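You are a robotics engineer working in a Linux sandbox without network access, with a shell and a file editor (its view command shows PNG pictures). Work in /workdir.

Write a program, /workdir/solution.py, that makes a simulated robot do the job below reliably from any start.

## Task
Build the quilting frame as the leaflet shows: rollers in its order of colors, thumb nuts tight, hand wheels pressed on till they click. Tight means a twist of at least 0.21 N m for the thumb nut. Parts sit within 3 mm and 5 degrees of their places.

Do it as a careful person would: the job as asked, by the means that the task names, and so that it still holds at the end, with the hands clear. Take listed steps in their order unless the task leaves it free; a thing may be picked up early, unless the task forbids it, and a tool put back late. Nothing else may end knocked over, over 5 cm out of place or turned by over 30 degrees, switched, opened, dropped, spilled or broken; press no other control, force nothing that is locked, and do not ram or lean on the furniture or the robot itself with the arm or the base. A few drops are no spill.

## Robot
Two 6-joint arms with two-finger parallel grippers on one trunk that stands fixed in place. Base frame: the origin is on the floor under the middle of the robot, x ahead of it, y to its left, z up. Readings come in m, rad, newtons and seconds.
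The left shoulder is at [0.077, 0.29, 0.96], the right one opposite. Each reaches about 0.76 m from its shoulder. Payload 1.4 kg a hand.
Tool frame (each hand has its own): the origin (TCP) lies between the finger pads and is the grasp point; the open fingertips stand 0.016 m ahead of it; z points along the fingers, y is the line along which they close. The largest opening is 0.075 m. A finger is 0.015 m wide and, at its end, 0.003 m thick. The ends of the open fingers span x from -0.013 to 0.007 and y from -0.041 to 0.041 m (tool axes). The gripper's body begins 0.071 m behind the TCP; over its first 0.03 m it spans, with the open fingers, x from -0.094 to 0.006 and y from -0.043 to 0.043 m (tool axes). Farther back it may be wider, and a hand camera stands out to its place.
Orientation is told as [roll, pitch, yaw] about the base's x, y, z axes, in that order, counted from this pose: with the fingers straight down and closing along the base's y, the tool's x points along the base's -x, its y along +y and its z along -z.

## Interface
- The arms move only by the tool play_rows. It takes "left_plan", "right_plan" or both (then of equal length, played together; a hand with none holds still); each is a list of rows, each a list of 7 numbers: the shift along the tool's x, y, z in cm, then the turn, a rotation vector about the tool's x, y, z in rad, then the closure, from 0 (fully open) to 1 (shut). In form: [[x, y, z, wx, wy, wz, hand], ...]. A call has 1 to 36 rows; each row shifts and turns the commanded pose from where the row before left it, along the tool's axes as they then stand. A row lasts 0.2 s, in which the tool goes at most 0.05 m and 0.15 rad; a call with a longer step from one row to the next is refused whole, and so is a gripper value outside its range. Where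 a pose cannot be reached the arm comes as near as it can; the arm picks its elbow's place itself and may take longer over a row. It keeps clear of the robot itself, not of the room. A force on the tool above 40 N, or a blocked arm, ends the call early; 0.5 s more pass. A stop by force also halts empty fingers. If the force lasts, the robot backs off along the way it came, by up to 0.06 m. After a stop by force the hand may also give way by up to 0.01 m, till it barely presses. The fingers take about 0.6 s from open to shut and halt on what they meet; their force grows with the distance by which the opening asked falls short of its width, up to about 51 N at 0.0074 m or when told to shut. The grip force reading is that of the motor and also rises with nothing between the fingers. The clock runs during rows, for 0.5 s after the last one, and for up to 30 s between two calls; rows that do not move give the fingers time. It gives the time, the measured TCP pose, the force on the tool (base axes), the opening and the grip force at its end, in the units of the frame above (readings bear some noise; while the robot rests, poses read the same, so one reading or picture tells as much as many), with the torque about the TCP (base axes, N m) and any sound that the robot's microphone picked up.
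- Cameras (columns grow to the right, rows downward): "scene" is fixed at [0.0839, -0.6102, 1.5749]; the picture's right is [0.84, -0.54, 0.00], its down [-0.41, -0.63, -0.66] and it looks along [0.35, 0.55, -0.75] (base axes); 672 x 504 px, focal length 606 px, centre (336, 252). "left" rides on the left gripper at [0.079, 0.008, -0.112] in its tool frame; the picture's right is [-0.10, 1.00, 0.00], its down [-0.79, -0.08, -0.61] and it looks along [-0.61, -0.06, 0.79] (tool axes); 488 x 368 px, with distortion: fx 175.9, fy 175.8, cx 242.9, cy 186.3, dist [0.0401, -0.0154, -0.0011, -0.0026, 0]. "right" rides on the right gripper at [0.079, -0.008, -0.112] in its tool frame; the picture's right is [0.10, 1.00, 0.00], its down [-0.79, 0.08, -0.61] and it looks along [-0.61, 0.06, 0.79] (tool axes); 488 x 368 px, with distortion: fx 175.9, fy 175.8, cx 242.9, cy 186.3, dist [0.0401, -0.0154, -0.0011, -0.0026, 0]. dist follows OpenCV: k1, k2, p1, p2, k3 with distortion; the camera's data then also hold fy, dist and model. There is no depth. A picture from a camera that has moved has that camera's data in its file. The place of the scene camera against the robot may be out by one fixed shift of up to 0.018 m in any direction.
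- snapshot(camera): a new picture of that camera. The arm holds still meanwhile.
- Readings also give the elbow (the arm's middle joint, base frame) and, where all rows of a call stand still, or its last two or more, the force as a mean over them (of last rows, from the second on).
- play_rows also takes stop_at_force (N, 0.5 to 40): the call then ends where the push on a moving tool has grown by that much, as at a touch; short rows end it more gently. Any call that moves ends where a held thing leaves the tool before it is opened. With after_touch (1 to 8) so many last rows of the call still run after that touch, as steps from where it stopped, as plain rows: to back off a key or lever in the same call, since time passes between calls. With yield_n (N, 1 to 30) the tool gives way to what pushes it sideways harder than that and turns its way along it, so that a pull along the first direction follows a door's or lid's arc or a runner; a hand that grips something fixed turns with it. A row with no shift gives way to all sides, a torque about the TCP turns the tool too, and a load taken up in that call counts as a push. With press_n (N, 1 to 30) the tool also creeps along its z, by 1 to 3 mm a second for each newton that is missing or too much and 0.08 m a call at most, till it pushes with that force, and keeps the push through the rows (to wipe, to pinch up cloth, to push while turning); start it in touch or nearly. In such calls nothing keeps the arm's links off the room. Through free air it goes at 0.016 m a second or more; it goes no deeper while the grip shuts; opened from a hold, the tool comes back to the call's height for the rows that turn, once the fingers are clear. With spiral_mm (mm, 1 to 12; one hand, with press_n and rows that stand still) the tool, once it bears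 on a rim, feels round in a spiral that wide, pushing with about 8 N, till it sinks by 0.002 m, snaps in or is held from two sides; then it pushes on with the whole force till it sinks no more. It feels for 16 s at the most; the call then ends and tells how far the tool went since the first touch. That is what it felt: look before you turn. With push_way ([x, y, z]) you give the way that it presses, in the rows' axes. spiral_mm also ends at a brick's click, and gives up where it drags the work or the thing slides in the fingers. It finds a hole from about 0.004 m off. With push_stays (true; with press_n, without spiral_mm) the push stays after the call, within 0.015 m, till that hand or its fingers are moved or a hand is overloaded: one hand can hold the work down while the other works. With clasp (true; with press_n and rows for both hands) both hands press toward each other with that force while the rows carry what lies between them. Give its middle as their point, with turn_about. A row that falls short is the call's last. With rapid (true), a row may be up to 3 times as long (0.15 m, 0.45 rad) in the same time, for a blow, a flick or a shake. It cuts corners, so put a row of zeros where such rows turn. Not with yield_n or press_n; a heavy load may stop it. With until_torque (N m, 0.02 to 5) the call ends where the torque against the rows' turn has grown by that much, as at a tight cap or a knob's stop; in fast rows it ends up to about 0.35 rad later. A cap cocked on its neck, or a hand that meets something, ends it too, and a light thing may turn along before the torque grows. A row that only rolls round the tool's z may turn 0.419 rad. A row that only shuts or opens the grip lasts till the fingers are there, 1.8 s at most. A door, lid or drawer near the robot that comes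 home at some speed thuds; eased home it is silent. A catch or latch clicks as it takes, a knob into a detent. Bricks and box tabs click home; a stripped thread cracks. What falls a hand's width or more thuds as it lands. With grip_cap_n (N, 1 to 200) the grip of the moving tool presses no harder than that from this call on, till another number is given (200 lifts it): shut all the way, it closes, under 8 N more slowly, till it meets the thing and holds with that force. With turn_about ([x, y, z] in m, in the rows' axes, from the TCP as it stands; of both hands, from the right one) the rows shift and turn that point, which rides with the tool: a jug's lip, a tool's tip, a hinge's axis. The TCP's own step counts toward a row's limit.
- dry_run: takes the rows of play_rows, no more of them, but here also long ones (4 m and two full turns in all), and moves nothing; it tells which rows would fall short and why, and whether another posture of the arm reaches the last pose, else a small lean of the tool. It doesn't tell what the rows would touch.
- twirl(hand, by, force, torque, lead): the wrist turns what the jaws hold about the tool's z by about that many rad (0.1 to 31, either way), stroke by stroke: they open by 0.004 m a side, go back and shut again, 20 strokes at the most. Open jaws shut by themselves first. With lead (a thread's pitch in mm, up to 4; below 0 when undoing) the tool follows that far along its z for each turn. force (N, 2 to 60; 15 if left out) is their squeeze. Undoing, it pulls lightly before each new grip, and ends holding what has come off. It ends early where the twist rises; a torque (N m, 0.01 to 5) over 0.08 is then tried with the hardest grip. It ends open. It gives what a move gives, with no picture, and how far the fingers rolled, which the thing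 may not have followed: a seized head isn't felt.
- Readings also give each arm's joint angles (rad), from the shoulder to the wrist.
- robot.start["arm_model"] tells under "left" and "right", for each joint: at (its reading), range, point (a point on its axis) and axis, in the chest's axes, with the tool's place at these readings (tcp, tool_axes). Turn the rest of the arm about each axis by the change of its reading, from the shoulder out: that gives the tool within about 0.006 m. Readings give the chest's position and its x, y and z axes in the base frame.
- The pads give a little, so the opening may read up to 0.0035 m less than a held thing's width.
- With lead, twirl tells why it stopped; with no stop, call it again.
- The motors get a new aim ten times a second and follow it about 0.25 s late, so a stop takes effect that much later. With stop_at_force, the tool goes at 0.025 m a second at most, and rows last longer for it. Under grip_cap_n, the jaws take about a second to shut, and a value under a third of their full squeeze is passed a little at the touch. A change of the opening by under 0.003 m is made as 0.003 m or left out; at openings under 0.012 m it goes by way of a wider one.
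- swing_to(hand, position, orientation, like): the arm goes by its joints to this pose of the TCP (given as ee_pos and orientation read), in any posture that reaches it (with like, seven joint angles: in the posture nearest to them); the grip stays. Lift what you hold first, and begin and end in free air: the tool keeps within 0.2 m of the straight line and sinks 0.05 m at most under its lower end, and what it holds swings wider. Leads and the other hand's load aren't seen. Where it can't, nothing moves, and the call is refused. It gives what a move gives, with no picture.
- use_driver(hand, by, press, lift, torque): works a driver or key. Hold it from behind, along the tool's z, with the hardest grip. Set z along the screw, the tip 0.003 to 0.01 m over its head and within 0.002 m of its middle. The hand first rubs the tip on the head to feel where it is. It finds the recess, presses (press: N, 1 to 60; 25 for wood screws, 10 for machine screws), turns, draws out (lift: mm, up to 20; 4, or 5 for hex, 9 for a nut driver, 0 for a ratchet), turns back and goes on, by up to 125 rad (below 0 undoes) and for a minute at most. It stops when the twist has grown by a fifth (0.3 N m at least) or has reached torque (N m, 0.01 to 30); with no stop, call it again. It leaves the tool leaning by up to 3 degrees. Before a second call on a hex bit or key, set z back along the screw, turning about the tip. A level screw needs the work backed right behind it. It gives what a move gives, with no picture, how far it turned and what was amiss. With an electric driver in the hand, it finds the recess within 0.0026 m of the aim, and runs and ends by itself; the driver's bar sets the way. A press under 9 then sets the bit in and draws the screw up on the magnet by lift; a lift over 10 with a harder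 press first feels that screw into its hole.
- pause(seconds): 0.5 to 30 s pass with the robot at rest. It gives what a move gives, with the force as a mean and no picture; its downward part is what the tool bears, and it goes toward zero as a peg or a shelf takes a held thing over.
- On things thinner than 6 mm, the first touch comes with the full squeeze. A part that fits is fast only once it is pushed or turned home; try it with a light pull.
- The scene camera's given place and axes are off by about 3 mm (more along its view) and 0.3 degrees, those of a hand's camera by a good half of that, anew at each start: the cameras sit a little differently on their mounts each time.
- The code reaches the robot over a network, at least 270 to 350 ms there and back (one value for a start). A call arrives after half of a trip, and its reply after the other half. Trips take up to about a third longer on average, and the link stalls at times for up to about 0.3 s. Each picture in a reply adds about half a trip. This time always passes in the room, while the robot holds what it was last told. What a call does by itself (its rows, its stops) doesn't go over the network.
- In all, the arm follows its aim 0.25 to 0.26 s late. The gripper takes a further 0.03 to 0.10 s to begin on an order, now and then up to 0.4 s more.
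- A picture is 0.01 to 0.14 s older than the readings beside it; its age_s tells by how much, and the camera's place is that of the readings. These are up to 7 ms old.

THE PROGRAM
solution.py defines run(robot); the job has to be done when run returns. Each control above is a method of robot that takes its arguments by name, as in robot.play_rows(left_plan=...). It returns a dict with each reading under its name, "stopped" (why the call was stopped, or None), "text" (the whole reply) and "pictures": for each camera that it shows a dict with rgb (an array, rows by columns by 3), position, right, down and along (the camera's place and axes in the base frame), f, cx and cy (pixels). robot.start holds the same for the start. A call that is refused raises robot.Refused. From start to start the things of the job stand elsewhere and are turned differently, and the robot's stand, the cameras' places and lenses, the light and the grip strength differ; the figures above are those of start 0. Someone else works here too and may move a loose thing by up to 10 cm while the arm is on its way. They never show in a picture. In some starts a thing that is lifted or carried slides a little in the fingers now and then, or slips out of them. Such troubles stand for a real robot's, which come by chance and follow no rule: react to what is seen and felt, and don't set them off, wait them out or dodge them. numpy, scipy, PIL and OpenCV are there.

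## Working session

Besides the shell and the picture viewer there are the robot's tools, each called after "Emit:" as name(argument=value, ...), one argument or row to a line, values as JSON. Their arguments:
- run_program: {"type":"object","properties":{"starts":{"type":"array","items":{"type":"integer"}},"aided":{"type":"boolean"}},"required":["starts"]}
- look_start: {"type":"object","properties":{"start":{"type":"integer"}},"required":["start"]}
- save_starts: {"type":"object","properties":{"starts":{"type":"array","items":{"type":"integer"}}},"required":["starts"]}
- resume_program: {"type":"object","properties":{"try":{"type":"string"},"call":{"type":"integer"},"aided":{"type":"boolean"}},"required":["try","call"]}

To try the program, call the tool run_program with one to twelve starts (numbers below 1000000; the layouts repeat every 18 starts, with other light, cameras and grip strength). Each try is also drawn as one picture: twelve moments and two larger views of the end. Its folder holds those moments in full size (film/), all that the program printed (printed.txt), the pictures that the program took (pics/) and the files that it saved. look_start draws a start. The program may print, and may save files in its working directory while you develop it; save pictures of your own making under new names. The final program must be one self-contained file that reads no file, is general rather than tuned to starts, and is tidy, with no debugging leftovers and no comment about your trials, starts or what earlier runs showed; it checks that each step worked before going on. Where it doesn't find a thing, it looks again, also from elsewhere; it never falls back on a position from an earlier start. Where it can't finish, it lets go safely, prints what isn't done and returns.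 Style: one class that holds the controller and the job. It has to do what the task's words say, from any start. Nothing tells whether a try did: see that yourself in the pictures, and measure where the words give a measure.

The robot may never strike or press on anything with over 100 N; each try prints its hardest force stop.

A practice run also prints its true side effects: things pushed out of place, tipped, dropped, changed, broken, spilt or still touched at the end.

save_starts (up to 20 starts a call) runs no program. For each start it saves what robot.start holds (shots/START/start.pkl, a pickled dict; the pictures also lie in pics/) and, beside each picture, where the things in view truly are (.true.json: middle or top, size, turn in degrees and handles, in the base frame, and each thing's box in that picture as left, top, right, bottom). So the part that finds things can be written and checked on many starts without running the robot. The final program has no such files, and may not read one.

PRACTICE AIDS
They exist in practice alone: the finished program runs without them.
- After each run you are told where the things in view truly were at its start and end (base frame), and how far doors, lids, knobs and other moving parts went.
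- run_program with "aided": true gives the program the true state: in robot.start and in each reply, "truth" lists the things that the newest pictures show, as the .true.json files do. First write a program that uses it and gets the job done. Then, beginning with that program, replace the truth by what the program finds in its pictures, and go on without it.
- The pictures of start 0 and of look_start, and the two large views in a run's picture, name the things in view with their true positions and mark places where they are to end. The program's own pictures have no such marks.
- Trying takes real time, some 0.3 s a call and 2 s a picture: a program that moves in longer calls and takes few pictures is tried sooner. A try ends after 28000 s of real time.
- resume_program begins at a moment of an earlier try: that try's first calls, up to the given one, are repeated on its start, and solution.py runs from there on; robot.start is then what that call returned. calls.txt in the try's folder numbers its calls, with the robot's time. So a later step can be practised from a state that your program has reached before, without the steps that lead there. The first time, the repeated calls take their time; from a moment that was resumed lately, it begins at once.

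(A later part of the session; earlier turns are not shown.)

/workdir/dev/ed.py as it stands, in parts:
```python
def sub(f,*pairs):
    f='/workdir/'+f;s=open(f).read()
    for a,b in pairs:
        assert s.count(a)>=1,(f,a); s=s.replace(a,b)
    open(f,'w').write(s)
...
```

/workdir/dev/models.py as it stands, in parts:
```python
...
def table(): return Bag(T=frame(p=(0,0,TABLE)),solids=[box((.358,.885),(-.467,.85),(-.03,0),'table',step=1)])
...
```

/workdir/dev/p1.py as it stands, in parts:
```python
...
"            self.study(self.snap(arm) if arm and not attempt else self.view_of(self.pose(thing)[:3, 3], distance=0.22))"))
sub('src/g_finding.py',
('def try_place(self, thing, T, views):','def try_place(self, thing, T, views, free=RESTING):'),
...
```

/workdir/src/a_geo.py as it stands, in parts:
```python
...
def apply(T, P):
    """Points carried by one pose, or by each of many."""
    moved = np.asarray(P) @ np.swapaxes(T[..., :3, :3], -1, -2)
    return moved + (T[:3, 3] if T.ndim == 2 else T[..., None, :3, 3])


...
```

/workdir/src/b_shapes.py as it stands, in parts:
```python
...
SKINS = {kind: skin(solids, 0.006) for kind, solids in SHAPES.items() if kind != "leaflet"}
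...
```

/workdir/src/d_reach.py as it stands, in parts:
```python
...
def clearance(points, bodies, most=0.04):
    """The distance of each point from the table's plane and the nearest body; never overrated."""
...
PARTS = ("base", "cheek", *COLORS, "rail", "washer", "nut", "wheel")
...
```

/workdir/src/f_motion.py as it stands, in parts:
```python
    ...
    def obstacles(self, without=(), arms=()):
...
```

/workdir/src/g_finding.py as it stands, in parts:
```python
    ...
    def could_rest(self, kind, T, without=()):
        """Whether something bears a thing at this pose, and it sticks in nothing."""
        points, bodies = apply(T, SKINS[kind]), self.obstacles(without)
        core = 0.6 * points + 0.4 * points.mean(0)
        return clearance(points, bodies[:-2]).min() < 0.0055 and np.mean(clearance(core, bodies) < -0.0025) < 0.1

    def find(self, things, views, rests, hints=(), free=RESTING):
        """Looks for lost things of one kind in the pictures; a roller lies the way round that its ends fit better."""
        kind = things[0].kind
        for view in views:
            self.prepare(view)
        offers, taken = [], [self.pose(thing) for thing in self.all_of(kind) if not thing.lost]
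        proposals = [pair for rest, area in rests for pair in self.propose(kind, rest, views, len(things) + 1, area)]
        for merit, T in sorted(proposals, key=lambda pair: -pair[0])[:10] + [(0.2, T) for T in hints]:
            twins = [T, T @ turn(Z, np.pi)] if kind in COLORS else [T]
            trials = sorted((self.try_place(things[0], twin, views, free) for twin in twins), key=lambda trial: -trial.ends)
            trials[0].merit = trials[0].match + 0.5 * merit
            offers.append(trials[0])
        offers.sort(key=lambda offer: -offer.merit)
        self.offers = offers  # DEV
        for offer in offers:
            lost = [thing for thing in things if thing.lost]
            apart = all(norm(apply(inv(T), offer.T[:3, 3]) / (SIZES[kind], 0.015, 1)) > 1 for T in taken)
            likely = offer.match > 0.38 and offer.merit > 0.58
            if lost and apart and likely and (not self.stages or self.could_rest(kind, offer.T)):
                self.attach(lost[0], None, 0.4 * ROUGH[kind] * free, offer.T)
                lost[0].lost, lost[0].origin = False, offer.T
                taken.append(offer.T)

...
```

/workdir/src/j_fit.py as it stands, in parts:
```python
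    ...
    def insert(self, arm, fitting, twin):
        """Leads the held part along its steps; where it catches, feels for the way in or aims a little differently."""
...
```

```bash
cd /workdir && cat src/j_fit.py
```

```text
    # ------------------------------------------------------------ fitting parts

    def fetch(self, fitting):
        """Takes the handiest part for the fitting, by way of the table if no grasp serves both there and here."""
        for _ in range(6):
            base, things = self.pose(self.base), self.loose(fitting.kind)
            things = [thing for thing in things if thing.parent is self.base] or things
            goal, rise = base @ fitting.goal, base[:3, :3] @ fitting.rise
            if not things:
                raise Trouble(f"no {fitting.kind} is to be found")
            plans = [self.plan_carry(t.kind, self.pose(t), goal, rise, self.obstacles([t]), self.arms.values())
                     for t in things]
            plan, thing = max(zip(plans, things), key=lambda pair: pair[0].merit)
            if plan.merit < 0.3:
                stop = max((self.plan_stopover(t, goal, rise) for t in things), key=lambda stop: stop.merit)
                if stop.merit > (plan.merit + 0.1 if plan.merit > 0.15 else 0.1):
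                    self.take(stop.thing, stop.plan)
                    self.set_down(stop.plan.arm, stop.drop @ stop.plan.goal, stop.rest @ stop.plan.goal)
                    continue
            if plan.merit < 0.15:
                break
            self.take(thing, plan)
            return plan
        raise Trouble(f"the {fitting.kind} lies where no hand can take it")

    def seat_near(self, thing, within):
        """The open fitting, if any, whose part would sit within this distance of the thing, and that part's pose."""
        reach = 0.8 * SIZES[thing.kind] * (thing.kind not in ROUND)
        probes = [(-reach, 0, 0), (reach, 0, 0), (0, 0, 0.015 * (thing.kind not in COLORS))]
        actual = apply(inv(self.pose(self.base)) @ self.pose(thing), probes)
        for fitting in itertools.chain(*self.stages):
            for rest in fitting.rest @ TWINS[fitting.kind]:
                if fitting.kind == thing.kind and not fitting.thing and norm(apply(rest, probes) - actual).max() < within:
                    return fitting, rest
        return None

    def out_of_seat(self, thing, fitting, pose):
        """How far the farther end of a part stands back from this pose on its way in."""
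        ends = np.outer((-1, 1), (SIZES[thing.kind] * 0.8 * (SIZES[thing.kind] > 0.05), 0, 0))
        actual = inv(self.pose(self.base)) @ self.pose(thing)
        return np.max((apply(actual, ends) - apply(pose, ends)) @ fitting.way)

    def check_frame(self, view):
        """Makes sure that the picture shows the frame where it is believed to be."""
        for sigma in (spread(8, 3), None):
            parts = [part for part in self.frame_parts() if not part.lost]
            if sum((part.match - 0.3) * part.shown for part in parts) > -6:
                return
            if sigma is not None:
                self.loosen(self.base, sigma * RESTING)
                self.study(view)
        self.base.lost = True
        raise Trouble("the frame is no longer in its place")

    def feel_in(self, arm, way):
        """Lets the held part feel its way onto a stud or a journal whose tip it bears on."""
        push = self.reading(arm)[:3, :3].T @ -way
        self.note(self.robot.play_rows(**{arm.name + "_plan": [[0] * 6 + [1]] * 3}, press_n=4, spiral_mm=6,
                                       push_way=push.tolist()))
        arm.command, arm.trips, arm.bias = self.reading(arm), 0, np.zeros(6)
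        self.look_at_held(arm)

    def insert(self, arm, fitting, twin):
        """Leads the held part along its steps; where it catches, feels for the way in or aims a little differently."""
        thing, miss = arm.held, np.eye(4)

        def target(pose):
            return self.tool_for(arm, self.pose(self.base) @ miss @ pose @ twin)

        self.travel(arm, target(fitting.approach[0]))
        for _ in range(4):
            self.check_frame(self.look_at_held(arm, 1.5, far=True))
            way = self.pose(self.base)[:3, :3] @ fitting.way
            arm.way_out = way * (fitting.entry + 0.035)
            for pose in fitting.approach[1:]:
                self.step(arm, target(pose))
            self.look_at_held(arm, 0.3)
            for i, pose in enumerate(fitting.steps):
                self.step(arm, target(pose))
                if i in (4, len(fitting.steps) - 1):
                    self.look_at_held(arm, 0.5)
                if self.out_of_seat(thing, fitting, pose @ twin) > 0.0055:
                    break
            else:
                return
            print(f"The {thing.kind} catches on its way in.")
            if thing.kind in ROUND:
                self.feel_in(arm, way)
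                if self.out_of_seat(thing, fitting, fitting.steps[-1] @ twin) < 0.0055:
                    return
            self.glide(arm, target(fitting.approach[0]), pace=0.008)
            miss = shift(*np.cross(fitting.way, self.rng.normal(0, 1.2 * MM, 3)))
        raise Trouble(f"the {thing.kind} does not go in")

    def put(self, fitting):
        """Fetches a part, puts it in its place and checks that it sits there."""
        plan = self.fetch(fitting)
        arm, thing = plan.arm, plan.arm.held
        if fitting.kind == "wheel":
            self.press_wheel(arm, fitting, plan.goal)
        else:
            self.insert(arm, fitting, plan.goal)
        self.release(arm, self.base, self.pose(self.base) @ fitting.rest @ plan.goal)
        self.confirm(arm, thing, fitting, fitting.rest @ plan.goal)

    def confirm(self, arm, thing, fitting, rest):
        """Makes sure that the part sits in its place, by a second look from elsewhere if the first leaves doubt."""
        for attempt in range(3):
            self.attach(thing, self.base, spread(1.5, 1.5), self.pose(self.base) @ rest)
            self.study(self.snap(arm) if arm and not attempt else self.view_of(self.pose(thing)[:3, 3], distance=0.22))
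            out = self.out_of_seat(thing, fitting, rest)
            self.seated = out, thing.match, thing.shown  # DEV
            if thing.match > 0.22 and out < 0.003:
                self.attach(thing, self.base, spread(0.6, 0.3) * RESTING, self.pose(self.base) @ rest)
                thing.seat, thing.left, fitting.thing = fitting.seat, THREAD, thing
                return
        thing.lost = thing.match <= 0.22
        raise Trouble(f"the {thing.kind} does not sit in its place")

    # ------------------------------------------------------------ thumb nuts

    def plan_strokes(self, seat, bodies=None):
        """The arm and grasp that turn a nut best, and the angles at which a stroke begins and ends."""
        plans = []
        for arm in self.arms.values():
            merits = self.rate(arm, "nut", seat, LOW_HOVER * UP, TURNING_GAP, bodies)
            for merit, grasp in zip(merits, GRASPS["nut"]):
                length, first = longest_run(merit > 0.55)
                plans.append(Bag(arm=arm, grasp=grasp, merit=min(length / 18, 1) * (1 - 2 * grasp.cost),
                                 begin=(first + length - 1) * 10 * DEG, end=first * 10 * DEG))
        return max(plans, key=lambda plan: plan.merit)

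    def swing(self, nut, plan, first, last, drag=(0, 0, 0), **options):
        """Turns the hand about the nut from one angle to another, and meanwhile shifts it by the drag."""
        count = int(abs(last - first) / 0.13) + 1
        axis = self.pose(self.base) @ shift(*nut.T[:3, 3])
        tools = between(axis, shift(*drag) @ axis, count) @ turn(Z, np.linspace(first, last, count + 1)[1:]) @ plan.grasp.pose
        self.play([(plan.arm, self.angles_for(plan.arm, tools) + plan.arm.bias)], still=1, **options)

    def stroke(self, nut, plan, drag):
        """Grips the nut, turns it as far as the hand or the nut will go and lets go; gives the angle and if it stalled."""
        arm = plan.arm
        self.set_jaws([(arm, 0)])
        if not self.grips(arm):
            raise Trouble("the fingers miss a nut")
        held = inv(self.pose(arm.tool)) @ self.pose(nut)
        ahead = nut.left - (plan.begin - plan.end) / (2 * np.pi) * PITCH
        self.swing(nut, plan, plan.begin, plan.end, drag - MM * UP, pace=0.04 if ahead > 0.4 * PITCH else 0.01,
                   until_torque=1.7 * TIGHT)
        stalled = "torque" in self.halt
        moved = gap(self.pose(arm.tool) @ held, self.pose(nut))  # DEV
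        turned = (0.5 - heading(inv(self.pose(nut)) @ self.pose(arm.tool) @ held)) % (2 * np.pi) - 0.5
        nut.left -= turned / (2 * np.pi) * PITCH
        nut.T[2, 3] = nut.seat[2, 3] + max(nut.left, 0)
        self.loosen(self.base, spread(2, 0.7) * RESTING)
        self.say("  stroke turned %.2f left %.2f" % (turned, nut.left * 1e3), stalled, self.reply[arm.name + "_wrist_torque"], "drag", drag * 1e3, "moved", moved[:3] * 1e3)  # DEV
        self.set_jaws([(arm, jaws_for(plan.grasp, TURNING_GAP))])
        return turned, stalled

    def tighten(self, nut):
        """Runs the nut down its thread till it twice withstands well over the twist that is asked.

        The loose frame creeps under the strokes, so each is aimed afresh and draws it back toward where it stood.
        """
        plan = self.plan_strokes(self.pose(self.base) @ nut.seat, self.obstacles([nut]))
        if plan.begin - plan.end < 35 * DEG:
            raise Trouble("no hand has room to turn a nut")
        plan.start = turn(Z, plan.begin - heading(nut.T))
        arm, stalls, nut.left = plan.arm, 0, max(nut.left, 0)
        self.park(self.other(arm))
        self.reach_for(nut, plan, LOW_HOVER)
        anchor, pull = self.pose(nut)[:3, 3], np.zeros(3)
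        while nut.left > -THREAD:
            crept = (self.pose(nut)[:3, 3] - anchor) * (1, 1, 0)
            pull = np.clip(pull - 0.25 * crept, -0.003, 0.003)
            turned, stalled = self.stroke(nut, plan, np.clip(pull - 0.5 * crept, -0.005, 0.005))
            stalls = stalls + 1 if stalled and turned < 0.7 else int(stalled)
            if stalls == 2:
                break
            self.swing(nut, plan, plan.begin - turned, plan.begin)
            self.check_frame(self.look(arm))
            self.step(arm, self.pose(nut) @ plan.start @ plan.grasp.pose)
        self.withdraw([arm])
        self.check_frame(self.look(arm))
        if stalls < 2 or nut.left > 2 * PITCH:
            raise Trouble("a nut does not go down its thread")

    # ------------------------------------------------------------ hand wheels

    def back_frame(self, arm, x):
        """Sets the shut fingers against the left side of the frame, across from a wheel; gives where they touch."""
        face = shift(x, STUD_Y + 0.01, CHEEK_TOP + RAIL_HEIGHT / 2) @ turn(X, -90 * DEG)
        poses = (face @ TWINS["wheel"] @ BACKING.pose[:, None]).reshape(-1, 4, 4)
        base = self.pose(self.base)
        merit = self.judge(arm, base @ shift(0, 0.008, 0) @ poses, base[:3, :3] @ RIGHT * -0.03, 0, self.obstacles())
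        if merit.max() < 0.15:
            return None
        pose = poses[merit.argmax()]
        self.travel(arm, base @ shift(0, 0.03, 0) @ pose, 0)
        arm.way_out = base[:3, :3] @ RIGHT * -0.03
        for out in (0.012, 0.003):
            self.check_frame(self.look(arm))
            self.step(arm, self.pose(self.base) @ shift(0, out, 0) @ pose)
        return pose

    def press_wheel(self, arm, fitting, twin):
        """Presses the held wheel on, harder and harder, while the other hand pushes back as hard."""
        helper, wheel = self.other(arm), arm.held
        self.travel(arm, self.tool_for(arm, self.pose(self.base) @ fitting.approach[0] @ twin))
        backing = self.back_frame(helper, fitting.seat[0, 3])
        self.insert(arm, fitting, twin)
        self.heard = ""
        for force in (8, 15, 21, 27, 32, 36, 40, 43, 46, 49, 52):
            base = self.pose(self.base)
            push = -force * base[:3, :3] @ fitting.way
            goal = self.tool_for(arm, base @ fitting.seat @ twin)
            courses = [(arm, [self.angles_for(arm, goal) + self.strain(arm, self.pose(wheel)[:3, 3], push)])]
            if backing is not None:
                tip = apply(self.pose(helper.tool), (0, 0, FINGERTIP))
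                courses.append((helper, [self.angles_for(helper, base @ backing) + self.strain(helper, tip, -push)]))
            going = self.play(courses, pace=0.003, still=2)
            self.say("press", force, "out %.1f" % (1e3 * self.out_of_seat(wheel, fitting, fitting.seat @ twin)), self.reply["right_ft_force"], self.reply["left_ft_force"], (gap(self.pose(arm.tool), goal) * U).round(1), backing is not None and (gap(self.pose(helper.tool), base @ backing) * U).round(1))  # DEV
            clicked = "snap" in self.heard or "click" in self.heard
            if clicked or not going or norm(gap(self.pose(arm.tool), goal)[:3]) > 0.02:
                break
        self.relax([arm, helper])
        self.loosen(self.base, spread(2, 0.7) * RESTING)
        self.withdraw([helper])
        self.look_at_held(arm)
        if not clicked:
            raise Trouble("the wheel does not click")

    # ------------------------------------------------------------ the whole job

    def lose(self, arm):
        """Takes note that what the hand held has fallen."""
        self.attach(arm.held, None, SLACK)
        arm.held.lost, arm.held = True, None

    def free_hands(self):
        """Gets both hands out of the work and empty; what they still hold goes back on the table."""
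        for arm in self.arms.values():
            if arm.held and not self.grips(arm):
                self.lose(arm)
            if not arm.held and arm.closure == 1:
                self.relax([arm])
                self.set_jaws([(arm, arm.opening + 2 * RELEASE_GAP)])
            self.withdraw([arm])
        for arm in self.arms.values():
            if arm.held:
                self.park(self.other(arm))
                self.put_aside(arm)

    def put_aside(self, arm):
        """Lays what the hand holds on the table nearby, upright if the grasp allows."""
        thing = arm.held
        drops, rests, tolls = self.free_places(thing, DROPS.get(thing.kind, []))
        tolls = tolls + 0.3 * norm((rests - self.pose(thing))[:, :3, 3]) + 0.4 * (rests[:, 2, 2] < 0.9)
        drops, rests = ((poses[:, None] @ TWINS[thing.kind]).reshape(-1, 4, 4) for poses in (drops, rests))
        tools, tolls = self.tool_for(arm, drops), np.repeat(tolls, len(TWINS[thing.kind]))
        likely = np.argsort(tolls - self.judge(arm, tools, HOVER * UP))[:600]
        merit = self.judge(arm, tools[likely], HOVER * UP, jaws_for(arm.grasp, RELEASE_GAP), self.obstacles())
        best = likely[np.argmax(merit - tolls[likely] - (merit < 0.15))]
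        if merit.max() < 0.1 or tolls[best] > 5:
            raise Trouble(f"there is no place to put the {thing.kind} down")
        self.set_down(arm, drops[best], rests[best])

    def find_fallen(self, thing, views):
        """Looks for a part in any way that it may lie on the table or the frame, or on its way into a seat."""
        kind, base = thing.kind, self.pose(self.base)
        rests = [(rest, None) for rest in RESTS[kind]]
        hints = [base @ pose for fitting in itertools.chain(*self.stages) if fitting.kind == kind and not fitting.thing
                 for pose in (fitting.rest, *fitting.steps[4::2])]
        if kind != "base" and not self.base.lost:
            rests += [(shift(0, 0, height) @ rest, (base, (0.125, 0.135)))
                      for height in (BOARD_TOP, CHEEK_TOP, RAIL_TOP) for rest in LIES[kind]]
        self.find([thing], views, rests, hints, RESTING if kind == "base" else 1)

    def find_again(self, thing):
        """Looks for a lost thing, first round the place where it was last and then all over the table."""
        views, last = [], self.pose(thing)[:3, 3]
        for wide in (last[2] < TABLE - 0.01, True, True):
            if wide:
                fresh = self.sweep(self.rng.uniform(-0.5, 0.5, 6))
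            else:
                fresh = [self.view_of(np.r_[last[:2], TABLE], yaw) for yaw in (-0.5, 0.5)]
                for arm in self.arms.values():
                    self.park(arm)
                fresh.append(self.snap())
            views += [self.study(view) for view in fresh]
            for search in (self.find_fallen, self.find_fallen, lambda *_: self.search_for(thing.kind, views)):
                search(thing, views)
                if not thing.lost:
                    views.append(self.study(self.view_of(self.pose(thing)[:3, 3], distance=0.22)))
                    thing.lost = thing.shown > 5 and thing.match < 0.4
                    if not thing.lost:
                        return

    def take_stock(self, thing):
        """Notes if a part that was found again lies on the frame, or has even dropped into its seat."""
        local = inv(self.pose(self.base)) @ self.pose(thing)
        if np.abs(local[:2, 3]).max() < 0.14 and local[2, 3] > BOARD_TOP / 2:
            self.attach(thing, self.base, spread(1, 1))
        seat = self.seat_near(thing, 0.003)
        if seat and thing.kind != "wheel":
            self.confirm(None, thing, *seat)

    def recover(self):
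        self.free_hands()
        for thing in self.things:
            if thing.lost and thing.kind in PARTS:
                self.find_again(thing)
                if not thing.lost and thing is not self.base:
                    self.take_stock(thing)

    def persist(self, action, *arguments, tries=7):
        """Does a step; after a mishap it puts things in order and tries again."""
        for attempt in range(tries):
            try:
                if attempt:
                    self.recover()
                return action(*arguments)
            except Trouble as trouble:
                print(f"Mishap: {trouble}.")
                if attempt == tries - 1:
                    raise

    def arrange(self, stage):
        """Slides the frame to where the stage is easy; the last stage is done at its first place if may be."""
        self.slide_frame(self.best_stand(stage, self.home if stage is self.stages[-1] else self.pose(self.base)))

    def install(self, fitting):
        if fitting.thing is None:
            self.put(fitting)
        if fitting.kind == "nut":
            self.tighten(fitting.thing)
        fitting.done = True

    def clear_hands(self):
        self.free_hands()
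        for arm in self.arms.values():
            self.park(arm)

    def assemble(self):
        if not self.stages:
            self.survey()
        for stage in self.stages:
            if stage is not self.stages[0] and not any(fitting.done for fitting in stage):
                self.persist(self.arrange, stage)
            for fitting in stage:
                if not fitting.done:
                    self.persist(self.install, fitting)

    def build(self):
        """Does the job, leaves the hands clear whatever comes of it, and tells what is not done."""
        for part in (self.assemble, self.clear_hands):
            try:
                if part == self.assemble or self.table:
                    part()
            except (Trouble, self.robot.Refused) as trouble:
                print(f"Giving up: {trouble}.")
        missing = [fitting.kind for stage in self.stages for fitting in stage if not fitting.done]
        if self.stages and not missing:
            print("The quilting frame is built.")
        else:
            print(f"Not done: {', '.join(missing) or 'all of the frame'}.")
```

```bash
cd /workdir && cat src/e_belief.py && cat dev/dry.py && cat dev/layouts.txt && cat dev/dall.sh
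```

```text
# ---------------------------------------------------------------- the builder

SLACK = spread(0.7, 0.15)
RESTING = np.array([1, 1, 0.02, 0.02, 0.02, 1])


class Trouble(Exception):
    """A step did not work out."""


class NoWay(Trouble):
    """There is no free path to a pose."""


class Builder:
    def __init__(self, robot):
        self.robot = robot
        self.reply = robot.start
        self.rng = np.random.default_rng(0)
        self.cov = np.zeros((0, 0))
        self.nodes, self.things = [], []
        self.table = self.base = self.home = None
        self.stages, self.heard, self.halt = [], "", ""
        self.scene = self.add_node(make_view(robot.start["pictures"]["scene"]).T, None, spread(11, 0.3))
        self.arms = {name: self.add_arm(name) for name in ARMS}
        self.untaught = self.remember()

    # ------------------------------------------------------------ what is believed to be where

    def add_node(self, T, parent, sigma, **more):
        """A pose that the filter estimates, given in the frame of its parent."""
        n = len(self.cov)
        self.cov = np.pad(self.cov, (0, 6))
        self.cov[n:, n:] = np.diag(sigma ** 2)
        self.nodes.append(Bag(T=T, parent=parent, at=slice(n, n + 6), arm=None))
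        vars(self.nodes[-1]).update(more)
        return self.nodes[-1]

    def add_arm(self, name):
        """The chain from an arm's foot to its camera; the joints' node holds their offsets in place of a pose."""
        arm = Bag(name=name, foot=shift(*self.reply["chest position"]) @ SHOULDER[name], play=np.zeros(6), held=None)
        reading = self.reading(arm)
        arm.angles = arm.seen_at = posture(arm.foot, reading)
        arm.command, arm.bias, arm.trips, arm.opening, arm.closure = reading, np.zeros(6), 0, STROKE, 0.0
        arm.way_out = arm.grasp = None
        arm.mount = inv(reading) @ make_view(self.reply["pictures"][name]).T
        arm.root = self.add_node(arm.foot, None, spread((9, 5, 5), 0.8))
        arm.joints = self.add_node(np.zeros(6), arm.root, np.array([0.7, 1, 0.7, 2.6, 1.5, 1.2]) * DEG, arm=arm)
        arm.tool = self.add_node(np.eye(4), arm.joints, SLACK)
        arm.lens = self.add_node(arm.mount, arm.tool, spread((1.6, 1.3, 2), 0.2))
        return arm

    def add_thing(self, kind, T, sigma):
        self.things.append(self.add_node(T, None, sigma, kind=kind, lost=True, seat=None))
        return self.things[-1]

    def all_of(self, *kinds):
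        return [thing for thing in self.things if thing.kind in kinds]

    def present(self):
        """The things whose places are known."""
        return [thing for thing in self.things if not (thing.lost or thing.parent is self.base and self.base.lost)]

    def reading(self, arm):
        R = Rotation.from_euler("xyz", self.reply[arm.name + "_orientation"]).as_matrix()
        return frame(R, self.reply[arm.name + "_ee_pos"]) @ DOWN

    def bend(self, arm, angles):
        """What the joints truly stand at, less what they read."""
        return arm.joints.T + arm.play + droop(arm.foot, angles)

    def chain(self, node):
        """A node's pose in the world, and the twist that each entry of the filter's state gives it."""
        if node is None:
            return np.eye(4), np.zeros((6, len(self.cov)))
        above, effect = self.chain(node.parent)
        if node.arm:
            *joints, T = links(above, node.arm.angles + self.bend(node.arm, node.arm.angles))
            axes = np.array([F[:3, k] for F, k in zip(joints, JOINT_AXES)])
            effect[:, node.at] = np.c_[np.cross([F[:3, 3] for F in joints], axes), axes].T
        else:
            T, R = above @ node.T, above[:3, :3]
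            effect[:, node.at] = np.block([[R, np.cross(T[:3, 3], R.T).T], [0 * R, R]])
        return T, effect

    def pose(self, node):
        if node is None:
            return np.eye(4)
        if node.arm:
            return links(self.pose(node.parent), node.arm.angles + self.bend(node.arm, node.arm.angles))[-1]
        return self.pose(node.parent) @ node.T

    def loosen(self, node, sigma, axes=np.eye(3)):
        """Adds doubt to a pose, along axes that are given in its parent's frame."""
        root = np.kron(np.eye(2), axes) * sigma
        self.cov[node.at, node.at] += root @ root.T

    def attach(self, node, parent, sigma, T=None):
        """Hands a thing to a new parent, where it is or at the world pose T, and forgets how well that was known."""
        node.T = inv(self.pose(parent)) @ (self.pose(node) if T is None else T)
        node.parent = parent
        self.cov[node.at] = self.cov[:, node.at] = 0
        self.loosen(node, sigma)

    def correct(self, before, change):
        for node, T in zip(self.nodes, before):
            node.T = T + change[node.at] if node.arm else nudge(T, change[node.at])

    def remember(self):
        return [node.T for node in self.nodes], self.cov.copy()

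    def restore(self, poses, cov):
        self.correct(poses, np.zeros(len(cov)))
        self.cov = cov

    def forget_slack(self, arm):
        """The arm's local error fades as it moves away from where the last picture measured it."""
        kept = np.exp(-norm(arm.angles - arm.seen_at) / 0.5)
        arm.tool.T = nudge(np.eye(4), kept * gap(arm.tool.T, np.eye(4)))
        self.cov[arm.tool.at] *= kept
        self.cov[:, arm.tool.at] *= kept
        self.loosen(arm.tool, SLACK * np.sqrt(1.3 - kept ** 2))
        arm.seen_at = arm.angles

    def robot_bodies(self, camera):
        bodies = []
        for arm in self.arms.values():
            T = self.pose(arm.tool)
            bodies += [(T, PALM)] + [(T @ shift(0, side * arm.opening / 2, 0), FINGERS[side]) for side in FINGERS]
            if camera is not arm.lens:
                joints = links(arm.root.T, arm.angles + arm.joints.T)
                bodies += [(T, LENS)] + [(joints[i], solids) for i, solids in LIMBS.items()]
        return bodies

    def edges_in(self, view, camera, things):
        view.T = self.pose(camera)
        others = [thing for thing in self.things if not thing.lost and not any(thing is t for t in things)]
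        bodies = [(self.pose(thing), SHAPES[thing.kind]) for thing in things + others]
        return visible_edges(view, bodies + self.robot_bodies(camera) + [(self.table.T, self.table.backdrop)], len(things))

    def linearize(self, view, camera, things, edges):
        """Places the edges; returns the twist against the camera that the state gives each thing."""
        view.T, moved = self.chain(camera)
        poses, effects = zip(*map(self.chain, things))
        place_edges(view, edges, np.array(poses))
        return np.vstack([effect - moved for effect in effects])

    def fit(self, view, camera, things, least):
        """Lays the things' outlines on the picture and, if they match well enough, takes the result in."""
        before, change = [node.T for node in self.nodes], np.zeros(len(self.cov))
        edges = self.edges_in(view, camera, things)
        for thing in things:
            thing.shown = thing.match = thing.ends = 0
        for scale in (1, 0.3, 0, 0, 0):
            if edges.weight.sum() < 4:
                self.correct(before, 0 * change)
                return False
            effect = self.linearize(view, camera, things, edges)
            lever = np.zeros((len(edges.owner), len(things), 6))
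            lever[np.arange(len(lever)), edges.owner] = edges.lever
            lever = lever.reshape(len(lever), -1)
            link = self.cov @ effect.T
            prior = effect @ link
            if scale:
                sizes, modes = np.linalg.eig(prior @ (lever.T * edges.weight) @ lever / edges.weight.sum())
                order = [i for i in np.argsort(-sizes.real)[:7] if sizes[i].real * scale ** 2 > 0.25]
                if not order or sizes[order[0]].real * scale ** 2 < 0.8:
                    continue
                pull = (lever.T * edges.weight) @ lever @ modes[:, order].real
                moves = scale * link @ pull / np.sqrt(np.sum(pull * (prior @ pull), 0))
                change = change + moves @ search(view, edges, lever @ effect @ moves, self.rng)
                self.correct(before, change)
                edges = self.edges_in(view, camera, things)
                continue
            offset, trust = locate(view, edges, 2)
            aim, rest = offset + lever @ effect @ change, offset
            for width in (1, 0.5, 0.4):
                weight = edges.weight * trust / (1 + (rest / width) ** 2) ** 2 / 0.6 ** 2
                info = (lever.T * weight) @ lever
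                gain = link @ np.linalg.inv(np.eye(len(info)) + info @ prior)
                change = gain @ (lever.T * weight) @ aim
                rest = aim - lever @ effect @ change
            self.correct(before, change)
        good = edges.weight * np.minimum(2 * trust, 1) / (1 + (rest / 0.8) ** 4)
        for i, thing in enumerate(things):
            thing.shown = edges.weight[edges.owner == i].sum()
            thing.match = good[edges.owner == i].sum() / max(thing.shown, 1e-9)
            ends = (edges.owner == i) & (np.abs(edges.local[:, 0]) > 0.107)
            thing.ends = np.sum(good[ends] - 0.5 * edges.weight[ends])
        getattr(view, 'edges', []).append((edges, rest))  # DEV
        if good.sum() < least * edges.weight.sum():
            self.correct(before, 0 * change)
            return False
        self.cov = self.cov - gain @ info @ link.T
        self.cov = (self.cov + self.cov.T) / 2
        return True

    def doubt(self, thing):
        """How far off, roughly, the ends of a thing may be against its parent."""
        return np.sqrt(np.diag(self.cov)[thing.at] @ np.repeat([1, SIZES[thing.kind] ** 2], 3))

    def absorb(self, view, camera, least=0.35):
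        """Fits the well-known things together, which settles the camera, and then each doubtful one."""
        view.edges = []  # DEV
        things = sorted(self.present(), key=lambda thing: -SIZES[thing.kind])
        sure = [thing for thing in things if self.doubt(thing) < 3 * MM]
        for thing in sure:
            self.loosen(thing, spread(0.06, 0.02) * RESTING)
        doubtful = [thing for thing in things if not any(thing is t for t in sure)]
        view.settled = bool(sure) and self.fit(view, camera, sure, least)
        for thing in doubtful:
            view.settled |= self.fit(view, camera, [thing], 0.45)
        view.T = self.pose(camera)

exec(open('/workdir/dev/off.py').read())
# the whole job on an ideal robot without pictures: checks the planning only
class Ideal:
    Refused=RuntimeError
    def __init__(s,b): s.b=b; s.n=0; s.rec=[]; s.truth=None; s.t=0; s.cmd={n:a.command.copy() for n,a in b.arms.items()}; s.open={n:a.opening for n,a in b.arms.items()}; s.worst=[]
    def play_rows(s,**kw):
        b=s.b; s.n+=1; r={'stopped':None}; rows=0
        for n,a in b.arms.items():
            for i,row in enumerate(kw.get(n+'_plan',[])):
                rows=max(rows,i+1)
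                T=s.cmd[n]@frame(Rotation.from_rotvec(row[3:6]).as_matrix(),np.array(row[:3])/100); q=posture(a.foot,T)
                if (q>JOINT_HIGH+.02).any() or (q<JOINT_LOW-.02).any(): r[n+' hand out of reach']='x'; b.out.append('OOR%s'%q.round(2)); break
                s.cmd[n]=T; w=STROKE*(1-row[6])
                s.open[n]=w if row[6]<1 or not (a.way_out is not None and b.gripping(a) or a.held) else a.grasp.width-.001
            T=s.cmd[n]@inv(DOWN); r[n+'_ee_pos']=T[:3,3]; r[n+'_orientation']=Rotation.from_matrix(T[:3,:3]).as_euler('xyz'); r[n+'_opening']=s.open[n]
            r[n+'_ft_force']=r[n+'_wrist_torque']=np.zeros(3); r[n+'_gripper_force']=0
        s.t+=.2*rows+.9; r['t']=s.t
        if b.pressing: r['heard']='snap'
        return r
class Dry(Dev):
    pressing=False; backing=None
    def gripping(s,a): return a is not s.backing
    def say(s,*a): pass
    def checkpoint(s,n): pass
    def compare(s,t): pass
    def snap(s,arm=None): s.robot.t+=.6; return Bag(arm=arm)
    def study(s,view,least=0):
        for t in s.things: t.match,t.shown=1,50
        return view
    def look_at_held(s,arm,slide=1,far=False): return s.study(s.snap(arm))
    def back_frame(s,arm,x):
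        s.backing=arm; p=super().back_frame(arm,x); s.out.append('back-' if p is None else 'back+'); return p
    def press_wheel(s,*a):
        s.pressing=True
        try: super().press_wheel(*a)
        finally: s.pressing=False; s.backing=None
    def strain(s,*a): return np.zeros(6)
    def stroke(s,nut,plan,drag):
        s.swing(nut,plan,plan.begin,plan.end); s.k=getattr(s,'k',0)+1; nut.left=0
        if s.k%2==0: s.out.append('%s%.0f/%.0f'%(plan.arm.name[0],(plan.begin-plan.end)/DEG,np.arccos(-plan.grasp.pose[2,2])/DEG))
        s.swing(nut,plan,plan.end,plan.begin); return 0,True
    def take(s,thing,plan):
        s.out.append('%s:%s%.2f/%.0f%s'%(thing.kind[:2],plan.arm.name[0],plan.merit,np.arccos(-(s.pose(thing)@plan.start@plan.grasp.pose)[2,2])/DEG,'' if plan.grasp.width<.032 else 'w%.0f'%(plan.grasp.width*1e3))); Builder.take(s,thing,plan)
    def set_down(s,arm,T,R): s.out.append('S(%.2f,%.2f)'%tuple(T[:2,3])); Builder.set_down(s,arm,T,R)
    def slide_frame(s,T):
        Builder.slide_frame(s,T); P=inv(s.table.T)@s.pose(s.base); s.out.append('\n   SL(%.2f,%.2f,%.0f m%.2f)%s'%(*P[:2,3],heading(P)/DEG,s.options[0][0],'' if norm(gap(T,s.pose(s.base))[:3])<.016 else 'NOT'))
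def print(*a,**k):
    if 'file' not in k: B.out.append('['+' '.join(map(str,a))+']')
    if sum('Mishap' in o for o in B.out)>2 and 'Mishap' in a[0]: raise RuntimeError('enough')
def dry(ck):
    global B
    B=b=load(ck); b.__class__=Dry; b.out=[]; b.halt=''; b.robot=Ideal(b)
    for n,a in b.arms.items(): a.command=b.robot.cmd[n]=links(a.foot,a.angles)[-1]
    return b
if __name__=='__main__':
    for ck in sys.argv[1:]:
        t0=time.time(); b=dry(ck); b.build(); _print(ck,'calls',b.robot.n,'t %.0f cpu %.0f\n  '%(b.robot.t,time.time()-t0),*b.out,flush=True)
028_start54 028_start55 028_start56 028_start57 028_start58 028_start59 028_start60 027_start43 028_start62 027_start45 028_start64 028_start66 024_start13 024_start14 027_start51 027_start52 027_start53
#!/bin/bash
# dall.sh ck... : dry runs on two cores
export OMP_NUM_THREADS=1 OPENBLAS_NUM_THREADS=1; cd /workdir
printf '%s\n' "$@" | xargs -P2 -I{} sh -c 'python3 dev/dry.py runs/{}/ck_survey.pkl > v/dry_{}.txt 2>&1'
for r in "$@"; do cut -c1-420 v/dry_$r.txt; done
```

```bash
cd /workdir && cat dev/harness.py dev/mk.sh dev/x0.py dev/rp.py dev/q12.py dev/off.py
```

```text
# ================= dev harness
import pickle, time, json, os, sys
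np.set_printoptions(precision=3, suppress=True, linewidth=200, legacy="1.25")
U = np.array([1e3]*3+[180/np.pi]*3)
LOG = open('log.txt', 'w')
def log(*a): print(*a, file=LOG, flush=True)
KIND = {'frame base':'base','side cheek':'cheek','cap rail':'rail','washer':'washer','hand wheel':'wheel','thumb nut':'nut'}
def true_pose(t):
    k = KIND.get(t['name'], t['name'].split()[0]); c = t['centre']
    T = shift(c[0], c[1], t['foot_top_z'][0]) @ turn(Z, (t['yaw']+90)*DEG)
    if k in COLORS: T = shift(*c) @ turn(Z, (t['yaw']+90)*DEG) @ shift(.0065, 0, 0)
    return k, T
class Proxy:
    def __init__(s, r, n=0): s.r = r; s.n = n; s.start = r.start; s.Refused = r.Refused; s.truth = r.start.get('truth'); s.rec = []
    def __getattr__(s, name):
        f = getattr(s.r, name)
        def call(**kw):
            s.n += 1; r = f(**kw)
            if r.get('truth'): s.truth = r['truth']
            s.rec.append((s.n, name, kw, {k: v for k, v in r.items() if k != 'pictures'}))
            extra = {k: v for k, v in r.items() if 'sound' in k or 'heard' in k}
            if r.get('stopped') or extra: log('   !!', s.n, name, r.get('stopped'), extra)
            return r
        return call
class Dev(Builder):
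    save_views = True
    def __getstate__(s): return {k: v for k, v in vars(s).items() if k not in ('robot', 'fetch', 'loose')}
    def say(s, *a): log(f'[{s.robot.n} t={s.reply.get("t",0):.0f} w={time.time()-T0:.0f}]', *a)
    def checkpoint(s, name):
        s.say('CHECKPOINT', name); st = s.__getstate__(); st.pop('views', 0); st['reply'] = {k: v for k, v in s.reply.items() if k != 'pictures'}
        pickle.dump((s.robot.n, st), open(f'ck_{name}.pkl', 'wb'))
    def note(s, r):
        super().note(r)
        if s.robot.rec: s.robot.rec[-1][3]['plant'] = {n: (posture(a.foot, a.command), a.angles, levers(a.foot, a.angles, s.reading(a)[:3,3], np.array(r[n+'_ft_force']), np.array(r[n+'_wrist_torque']))) for n, a in s.arms.items()}
    def find_again(s, t):
        s.checkpoint('lost%d' % s.robot.n); super().find_again(t); s.say('FIND', t.kind, 'lost' if t.lost else (t.T[:3,3], t.T[2,:3]), ['%.2f/%.2f' % (o.match, o.merit) for o in s.offers[:4]]); s.compare(t)
    def slide_frame(s, T):
        s.say('SLIDE', (T[:2,3], round(heading(T)/DEG)), sorted([round(m, 2) for m, _ in getattr(s, 'options', [])])[-1:]); super().slide_frame(T); s.compare(s.base)
    def set_down(s, arm, T, R): s.say('SETDOWN', T[:3,3], T[2,:3], R[2,:3]); super().set_down(arm, T, R)
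    def plan_strokes(s, seat, bodies=None):
        p = super().plan_strokes(seat, bodies)
        if sys._getframe(1).f_code.co_name != 'tighten': return p
        s.say('STROKES', p.arm.name, 'span %.0f tilt %.0f' % ((p.begin-p.end)/DEG, np.arccos(-p.grasp.pose[2,2])/DEG)); return p
    def stroke(s, nut, plan, drag):
        s.compare(s.base); return super().stroke(nut, plan, drag)
    def feel_in(s, arm, way):
        super().feel_in(arm, way); s.say('FEEL', (inv(s.pose(s.base)) @ s.pose(arm.held))[:3,3]*1e3, [v for k, v in s.reply.items() if 'first touch' in k])
    def install(s, f):
        super().install(f); s.checkpoint('k%d' % sum(g.done for st in s.stages for g in st))
    def survey(s):
        super().survey(); s.say('lost', [t.kind for t in s.things if t.lost]); s.checkpoint('survey')
    def put(s, f):
        s.say('PUT', f.kind, f.seat[:3,3]); super().put(f); s.say('SEATED', f.kind, 'out %.1f match %.2f shown %.0f' % (s.seated[0]*1e3, *s.seated[1:])); s.compare(f.thing)
    def snap(s, arm=None):
        v = super().snap(arm); v.n = s.robot.n; v.truth = s.robot.truth; return v
    def absorb(s, view, camera, *a):
        A = s.pose(camera); held = [(a.held, a.held.T) for a in s.arms.values() if a.held]
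        super().absorb(view, camera, *a)
        s.say('look', view.n, view.arm.name if view.arm else 'scene', 'jump', gap(view.T, A)*U, ' '.join('%s%.0f/%.0f' % (t.kind[:2], t.match*10, t.shown) for t in s.things if not t.lost and t.shown > 3),
              *['held moved %s' % (gap(t.T, T)*U) for t, T in held])
        if s.save_views:
            k = 2; im = cv2.resize(view.rgb[..., ::-1].astype(np.uint8), None, fx=k, fy=k, interpolation=cv2.INTER_CUBIC)
            for e, r in view.edges:
                for p, x in zip((e.pixels+.5)*k-.5, np.abs(r)):
                    if abs(p).max() < 5000: cv2.circle(im, tuple(np.rint(p*8).astype(int)), 6, (0,255,0) if x < .5 else (0,255,255) if x < 1 else (0,0,255), -1, cv2.LINE_AA, 3)
            cv2.imwrite(f'o{view.n:04d}.jpg', im[::-1, ::-1] if view.arm else im, [1, 88])
    def steer(s, arm, T, **o):
        r = super().steer(arm, T, **o)
        s.say('  steer', arm.name[0], 'err', (gap(s.pose(arm.tool), T)*U).round(1), 'F', s.reply[arm.name+'_ft_force'], 'z %.1f' % ((s.pose(arm.tool)[2,3]-TABLE)*1e3))
        return r
    def take(s, thing, plan):
        s.say('TAKE', thing.kind, s.pose(thing)[:3,3], plan.arm.name, 'merit %.2f' % plan.merit, plan.grasp.pose[:3,3]*1e3, 'w %.0f tilt %.0f' % (plan.grasp.width*1e3, np.arccos(-(s.pose(thing) @ plan.start @ plan.grasp.pose)[2,2])/DEG))
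        super().take(thing, plan); s.compare(thing)
    def release(s, arm, *a):
        t = arm.held; s.compare(t); super().release(arm, *a)
    def set_jaws(s, openings, **o):
        super().set_jaws(openings, **o)
        s.say('  jaws', [(a.name[0], round(w, 4), a.opening, s.reply[a.name+'_gripper_force']) for a, w in openings])
    def compare(s, thing):
        c = [true_pose(t) + (t,) for t in s.robot.truth or []]; c = [x for x in c if x[0] == thing.kind]
        if c:
            P = s.pose(thing); _, T, t = min(c, key=lambda x: norm(x[1][:3,3]-P[:3,3]))
            s.say('  truth', thing.kind, 'belief-true', ((P[:3,3]-T[:3,3])*1e3).round(1), 'yaw %.1f' % (heading(P)/DEG), *[v for k, v in t.items() if k not in ('box','size','name')])
T0 = time.time()
_print = print
def print(*a, **k):
    if 'file' in k: return _print(*a, **k)
    log('PRINT', *a); _print(*a)
def upgrade(b):
    if len(b.stages) != 6: b.stages = make_stages([f.kind for f in b.stages[1]])
    for st, new in zip(b.stages, make_stages([f.kind for f in b.stages[1]])):
        for f, g in zip(st, new): vars(f).update({k: v for k, v in vars(g).items() if k not in ('thing', 'done')})
    for a in b.arms.values(): vars(a).setdefault('grasp', None)
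    for t in b.things: vars(t).setdefault('origin', t.T)
    vars(b).setdefault('halt', '')
def begin(robot, ck=None):
    if ck:
        n, st = pickle.load(open(ck, 'rb')); b = Dev.__new__(Dev); vars(b).update(st); b.robot = Proxy(robot, n)
        for a in b.arms.values(): vars(a).setdefault('trips', 5); vars(a).setdefault('way_out', None); vars(b).setdefault('heard', '')
        vars(b.table).setdefault('backdrop', [box((b.table.near, b.table.near + 0.5), both(1), (-0.03, 0), 'table'), b.table.fence[-1]]); upgrade(b)
        return b
    return Dev(Proxy(robot))
def run(robot):
    import traceback
    def miss(f):
        st = pickle.load(open(f, 'rb'))[1]; s = robot.start
        if 'left_ee_pos' in s: return sum(norm(np.subtract(s[n + '_ee_pos'], st['reply'][n + '_ee_pos'])) for n in ARMS)
        return min([norm((links(a.foot, a.angles)[-1] @ a.mount)[:3, 3] - s['pictures'][n]['position']) for n, a in st['arms'].items() if n in s['pictures']] + [0.002])
    ck = min(CK, key=miss) if CK else None; log('CK', ck)
    b = begin(robot, ck)
    try: script(b)
    except Exception: log(traceback.format_exc()); print(traceback.format_exc()[-500:])
    finally: pickle.dump(b.robot.rec, open('rec.pkl', 'wb'))
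#!/bin/bash
# mk.sh script.py [checkpoint ...]  -> solution.py (dev build); the checkpoint is picked by the robot's time
cd /workdir; cat src/[a-y]_*.py dev/harness.py $1 > solution.py; shift
python3 - "$@" <<P
import pickle,numpy,sys
cks={}
for f in sys.argv[1:]:
    n,st=pickle.load(open(f,'rb')); print(f,'call',n); cks['/workdir/'+f]=(st['reply']['t'],list(st['reply']['left_ee_pos']))
open('solution.py','a').write('CK=%r\n'%cks)
P
python3 -m py_compile solution.py
def script(b): b.build()
exec(open('/workdir/dev/off.py').read())
def pictures(run):
    rec=pickle.load(open(f'/workdir/runs/{run}/rec.pkl','rb'))
    files=[f for f in sorted(glob.glob(f'/workdir/runs/{run}/pics/*.png'),key=lambda f:int(os.path.basename(f).split('_')[0])) if not os.path.basename(f).startswith('000_')]
    snaps=[r for r in rec if r[1]=='snapshot']; assert len(snaps)<=len(files),(len(snaps),len(files))
    files=files[len(files)-len(snaps):]
    return rec,{r[0]:f for r,f in zip(snaps,files)}
def picture(f):
    p=json.load(open(f[:-4]+'.json')); p['rgb']=cv2.imread(f)[...,::-1]; return p
class Done(Exception): pass
class Replay:
    """Gives the recorded replies; an extra snapshot that the record lacks raises Skip."""
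    def __init__(s,run,n,last=10**9): s.all,s.pics=pictures(run); s.by={r[0]:r for r in s.all}; s.n=n; s.truth=None; s.rec=[]; s.last=last; s.Refused=Done
    def next(s,name):
        s.n+=1
        if s.n>s.last or s.n not in s.by: raise Done()
        n,nm,kw,r=s.by[s.n]; assert nm==name,(s.n,nm,name)
        if r.get('truth'): s.truth=r['truth']
        return kw,dict(r)
    def snapshot(s,camera):
        kw,r=s.next('snapshot'); assert kw['camera']==camera; r['pictures']={camera:picture(s.pics[s.n])}; return r
    def play_rows(s,**k): return s.next('play_rows')[1]
exec(open('/workdir/dev/off.py').read())
for ck in sorted(glob.glob('runs/02[3-9]*/ck_survey.pkl')+glob.glob('runs/03*/ck_survey.pkl')):
    b=load(ck); run=ck.split('/')[1]; rec=pickle.load(open(f'runs/{run}/rec.pkl','rb')); tr={}
    for n,name,kw,r in rec:
        if n>b.robot.n: break
        for t in r.get('truth') or []:
            try: k,T=true_pose(t); tr[k,tuple(t['centre'])]=T
            except Exception: pass
    base=[T for (k,_),T in tr.items() if k=='base'][0]; off=b.base.T[:3,3]-base[:3,3]; out=[]
    for t in b.things:
        if t.kind in PARTS:
            d=min([norm(t.T[:2,3]-T[:2,3]-off[:2]) for (k,_),T in tr.items() if k==t.kind]+[9])
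            if d>.008 or t.lost: out.append((t.kind,t.T[:2,3],round(d,3),t.lost))
    _print(run,b.robot.n,out,'nuts x',sorted(round(T[0,3],2) for (k,_),T in tr.items() if k=='nut'))
import os,sys,glob
os.chdir('/workdir/v')
src=''.join(open(f).read() for f in sorted(glob.glob('/workdir/src/[a-y]_*.py')))+open('/workdir/dev/harness.py').read()
exec(compile(src,'all','exec'))
os.chdir('/workdir')
def load(ck):
    n,st=pickle.load(open(ck,'rb'));b=Dev.__new__(Dev);vars(b).update(st);b.robot=Bag(n=n,truth=None);upgrade(b);return b
```

```bash
cd /workdir && cp -r src src_ctx9 && cat dev/ed.py && python3 - <<'E'
import sys; sys.path.insert(0,'dev')
from ed import *
sub('g_finding','''        points, bodies = apply(T, SKINS[kind]), self.obstacles(without)
        core = 0.6 * points + 0.4 * points.mean(0)
        return clearance(points, bodies[:-2]).min() < 0.0055 and np.mean(clearance(core, bodies) < -0.0025) < 0.1
''','''        points, bodies = apply(T, SKINS[kind]), self.obstacles(without)[:-2] + [(self.table.T, self.table.backdrop)]
        core = 0.6 * points + 0.4 * points.mean(0)
        borne = not self.stages or clearance(points, bodies).min() < 0.0055
        return borne and np.mean(clearance(core, bodies) < -0.0025) < 0.1
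''')
sub('g_finding','''(not self.stages or self.could_rest(kind, offer.T))''','''(kind not in PARTS or self.could_rest(kind, offer.T))''')
E
grep -n "could_rest" src/*.py
```

```text
def sub(f,*pairs):
    f='/workdir/'+f;s=open(f).read()
    for a,b in pairs:
        assert s.count(a)>=1,(f,a); s=s.replace(a,b)
    open(f,'w').write(s)
def cut(f,a,b,new):
    f='/workdir/'+f;s=open(f).read();i=s.index(a);j=s.index(b,i) if b else len(s)
    open(f,'w').write(s[:i]+new+s[j:])
src/g_finding.py:118:    def could_rest(self, kind, T, without=()):
src/g_finding.py:142:            if lost and apart and likely and (not self.stages or self.could_rest(kind, offer.T)):
src/h_handling.py:56:        places.append((thing.origin, thing.origin, 0 if self.could_rest(kind, thing.origin, [thing]) else 9))Traceback (most recent call last):
  File "<stdin>", line 3, in <module>
  File "/workdir/dev/ed.py", line 2, in sub
    f='/workdir/'+f;s=open(f).read()
                      ~~~~^^^
FileNotFoundError: [Errno 2] No such file or directory: '/workdir/g_finding'
```

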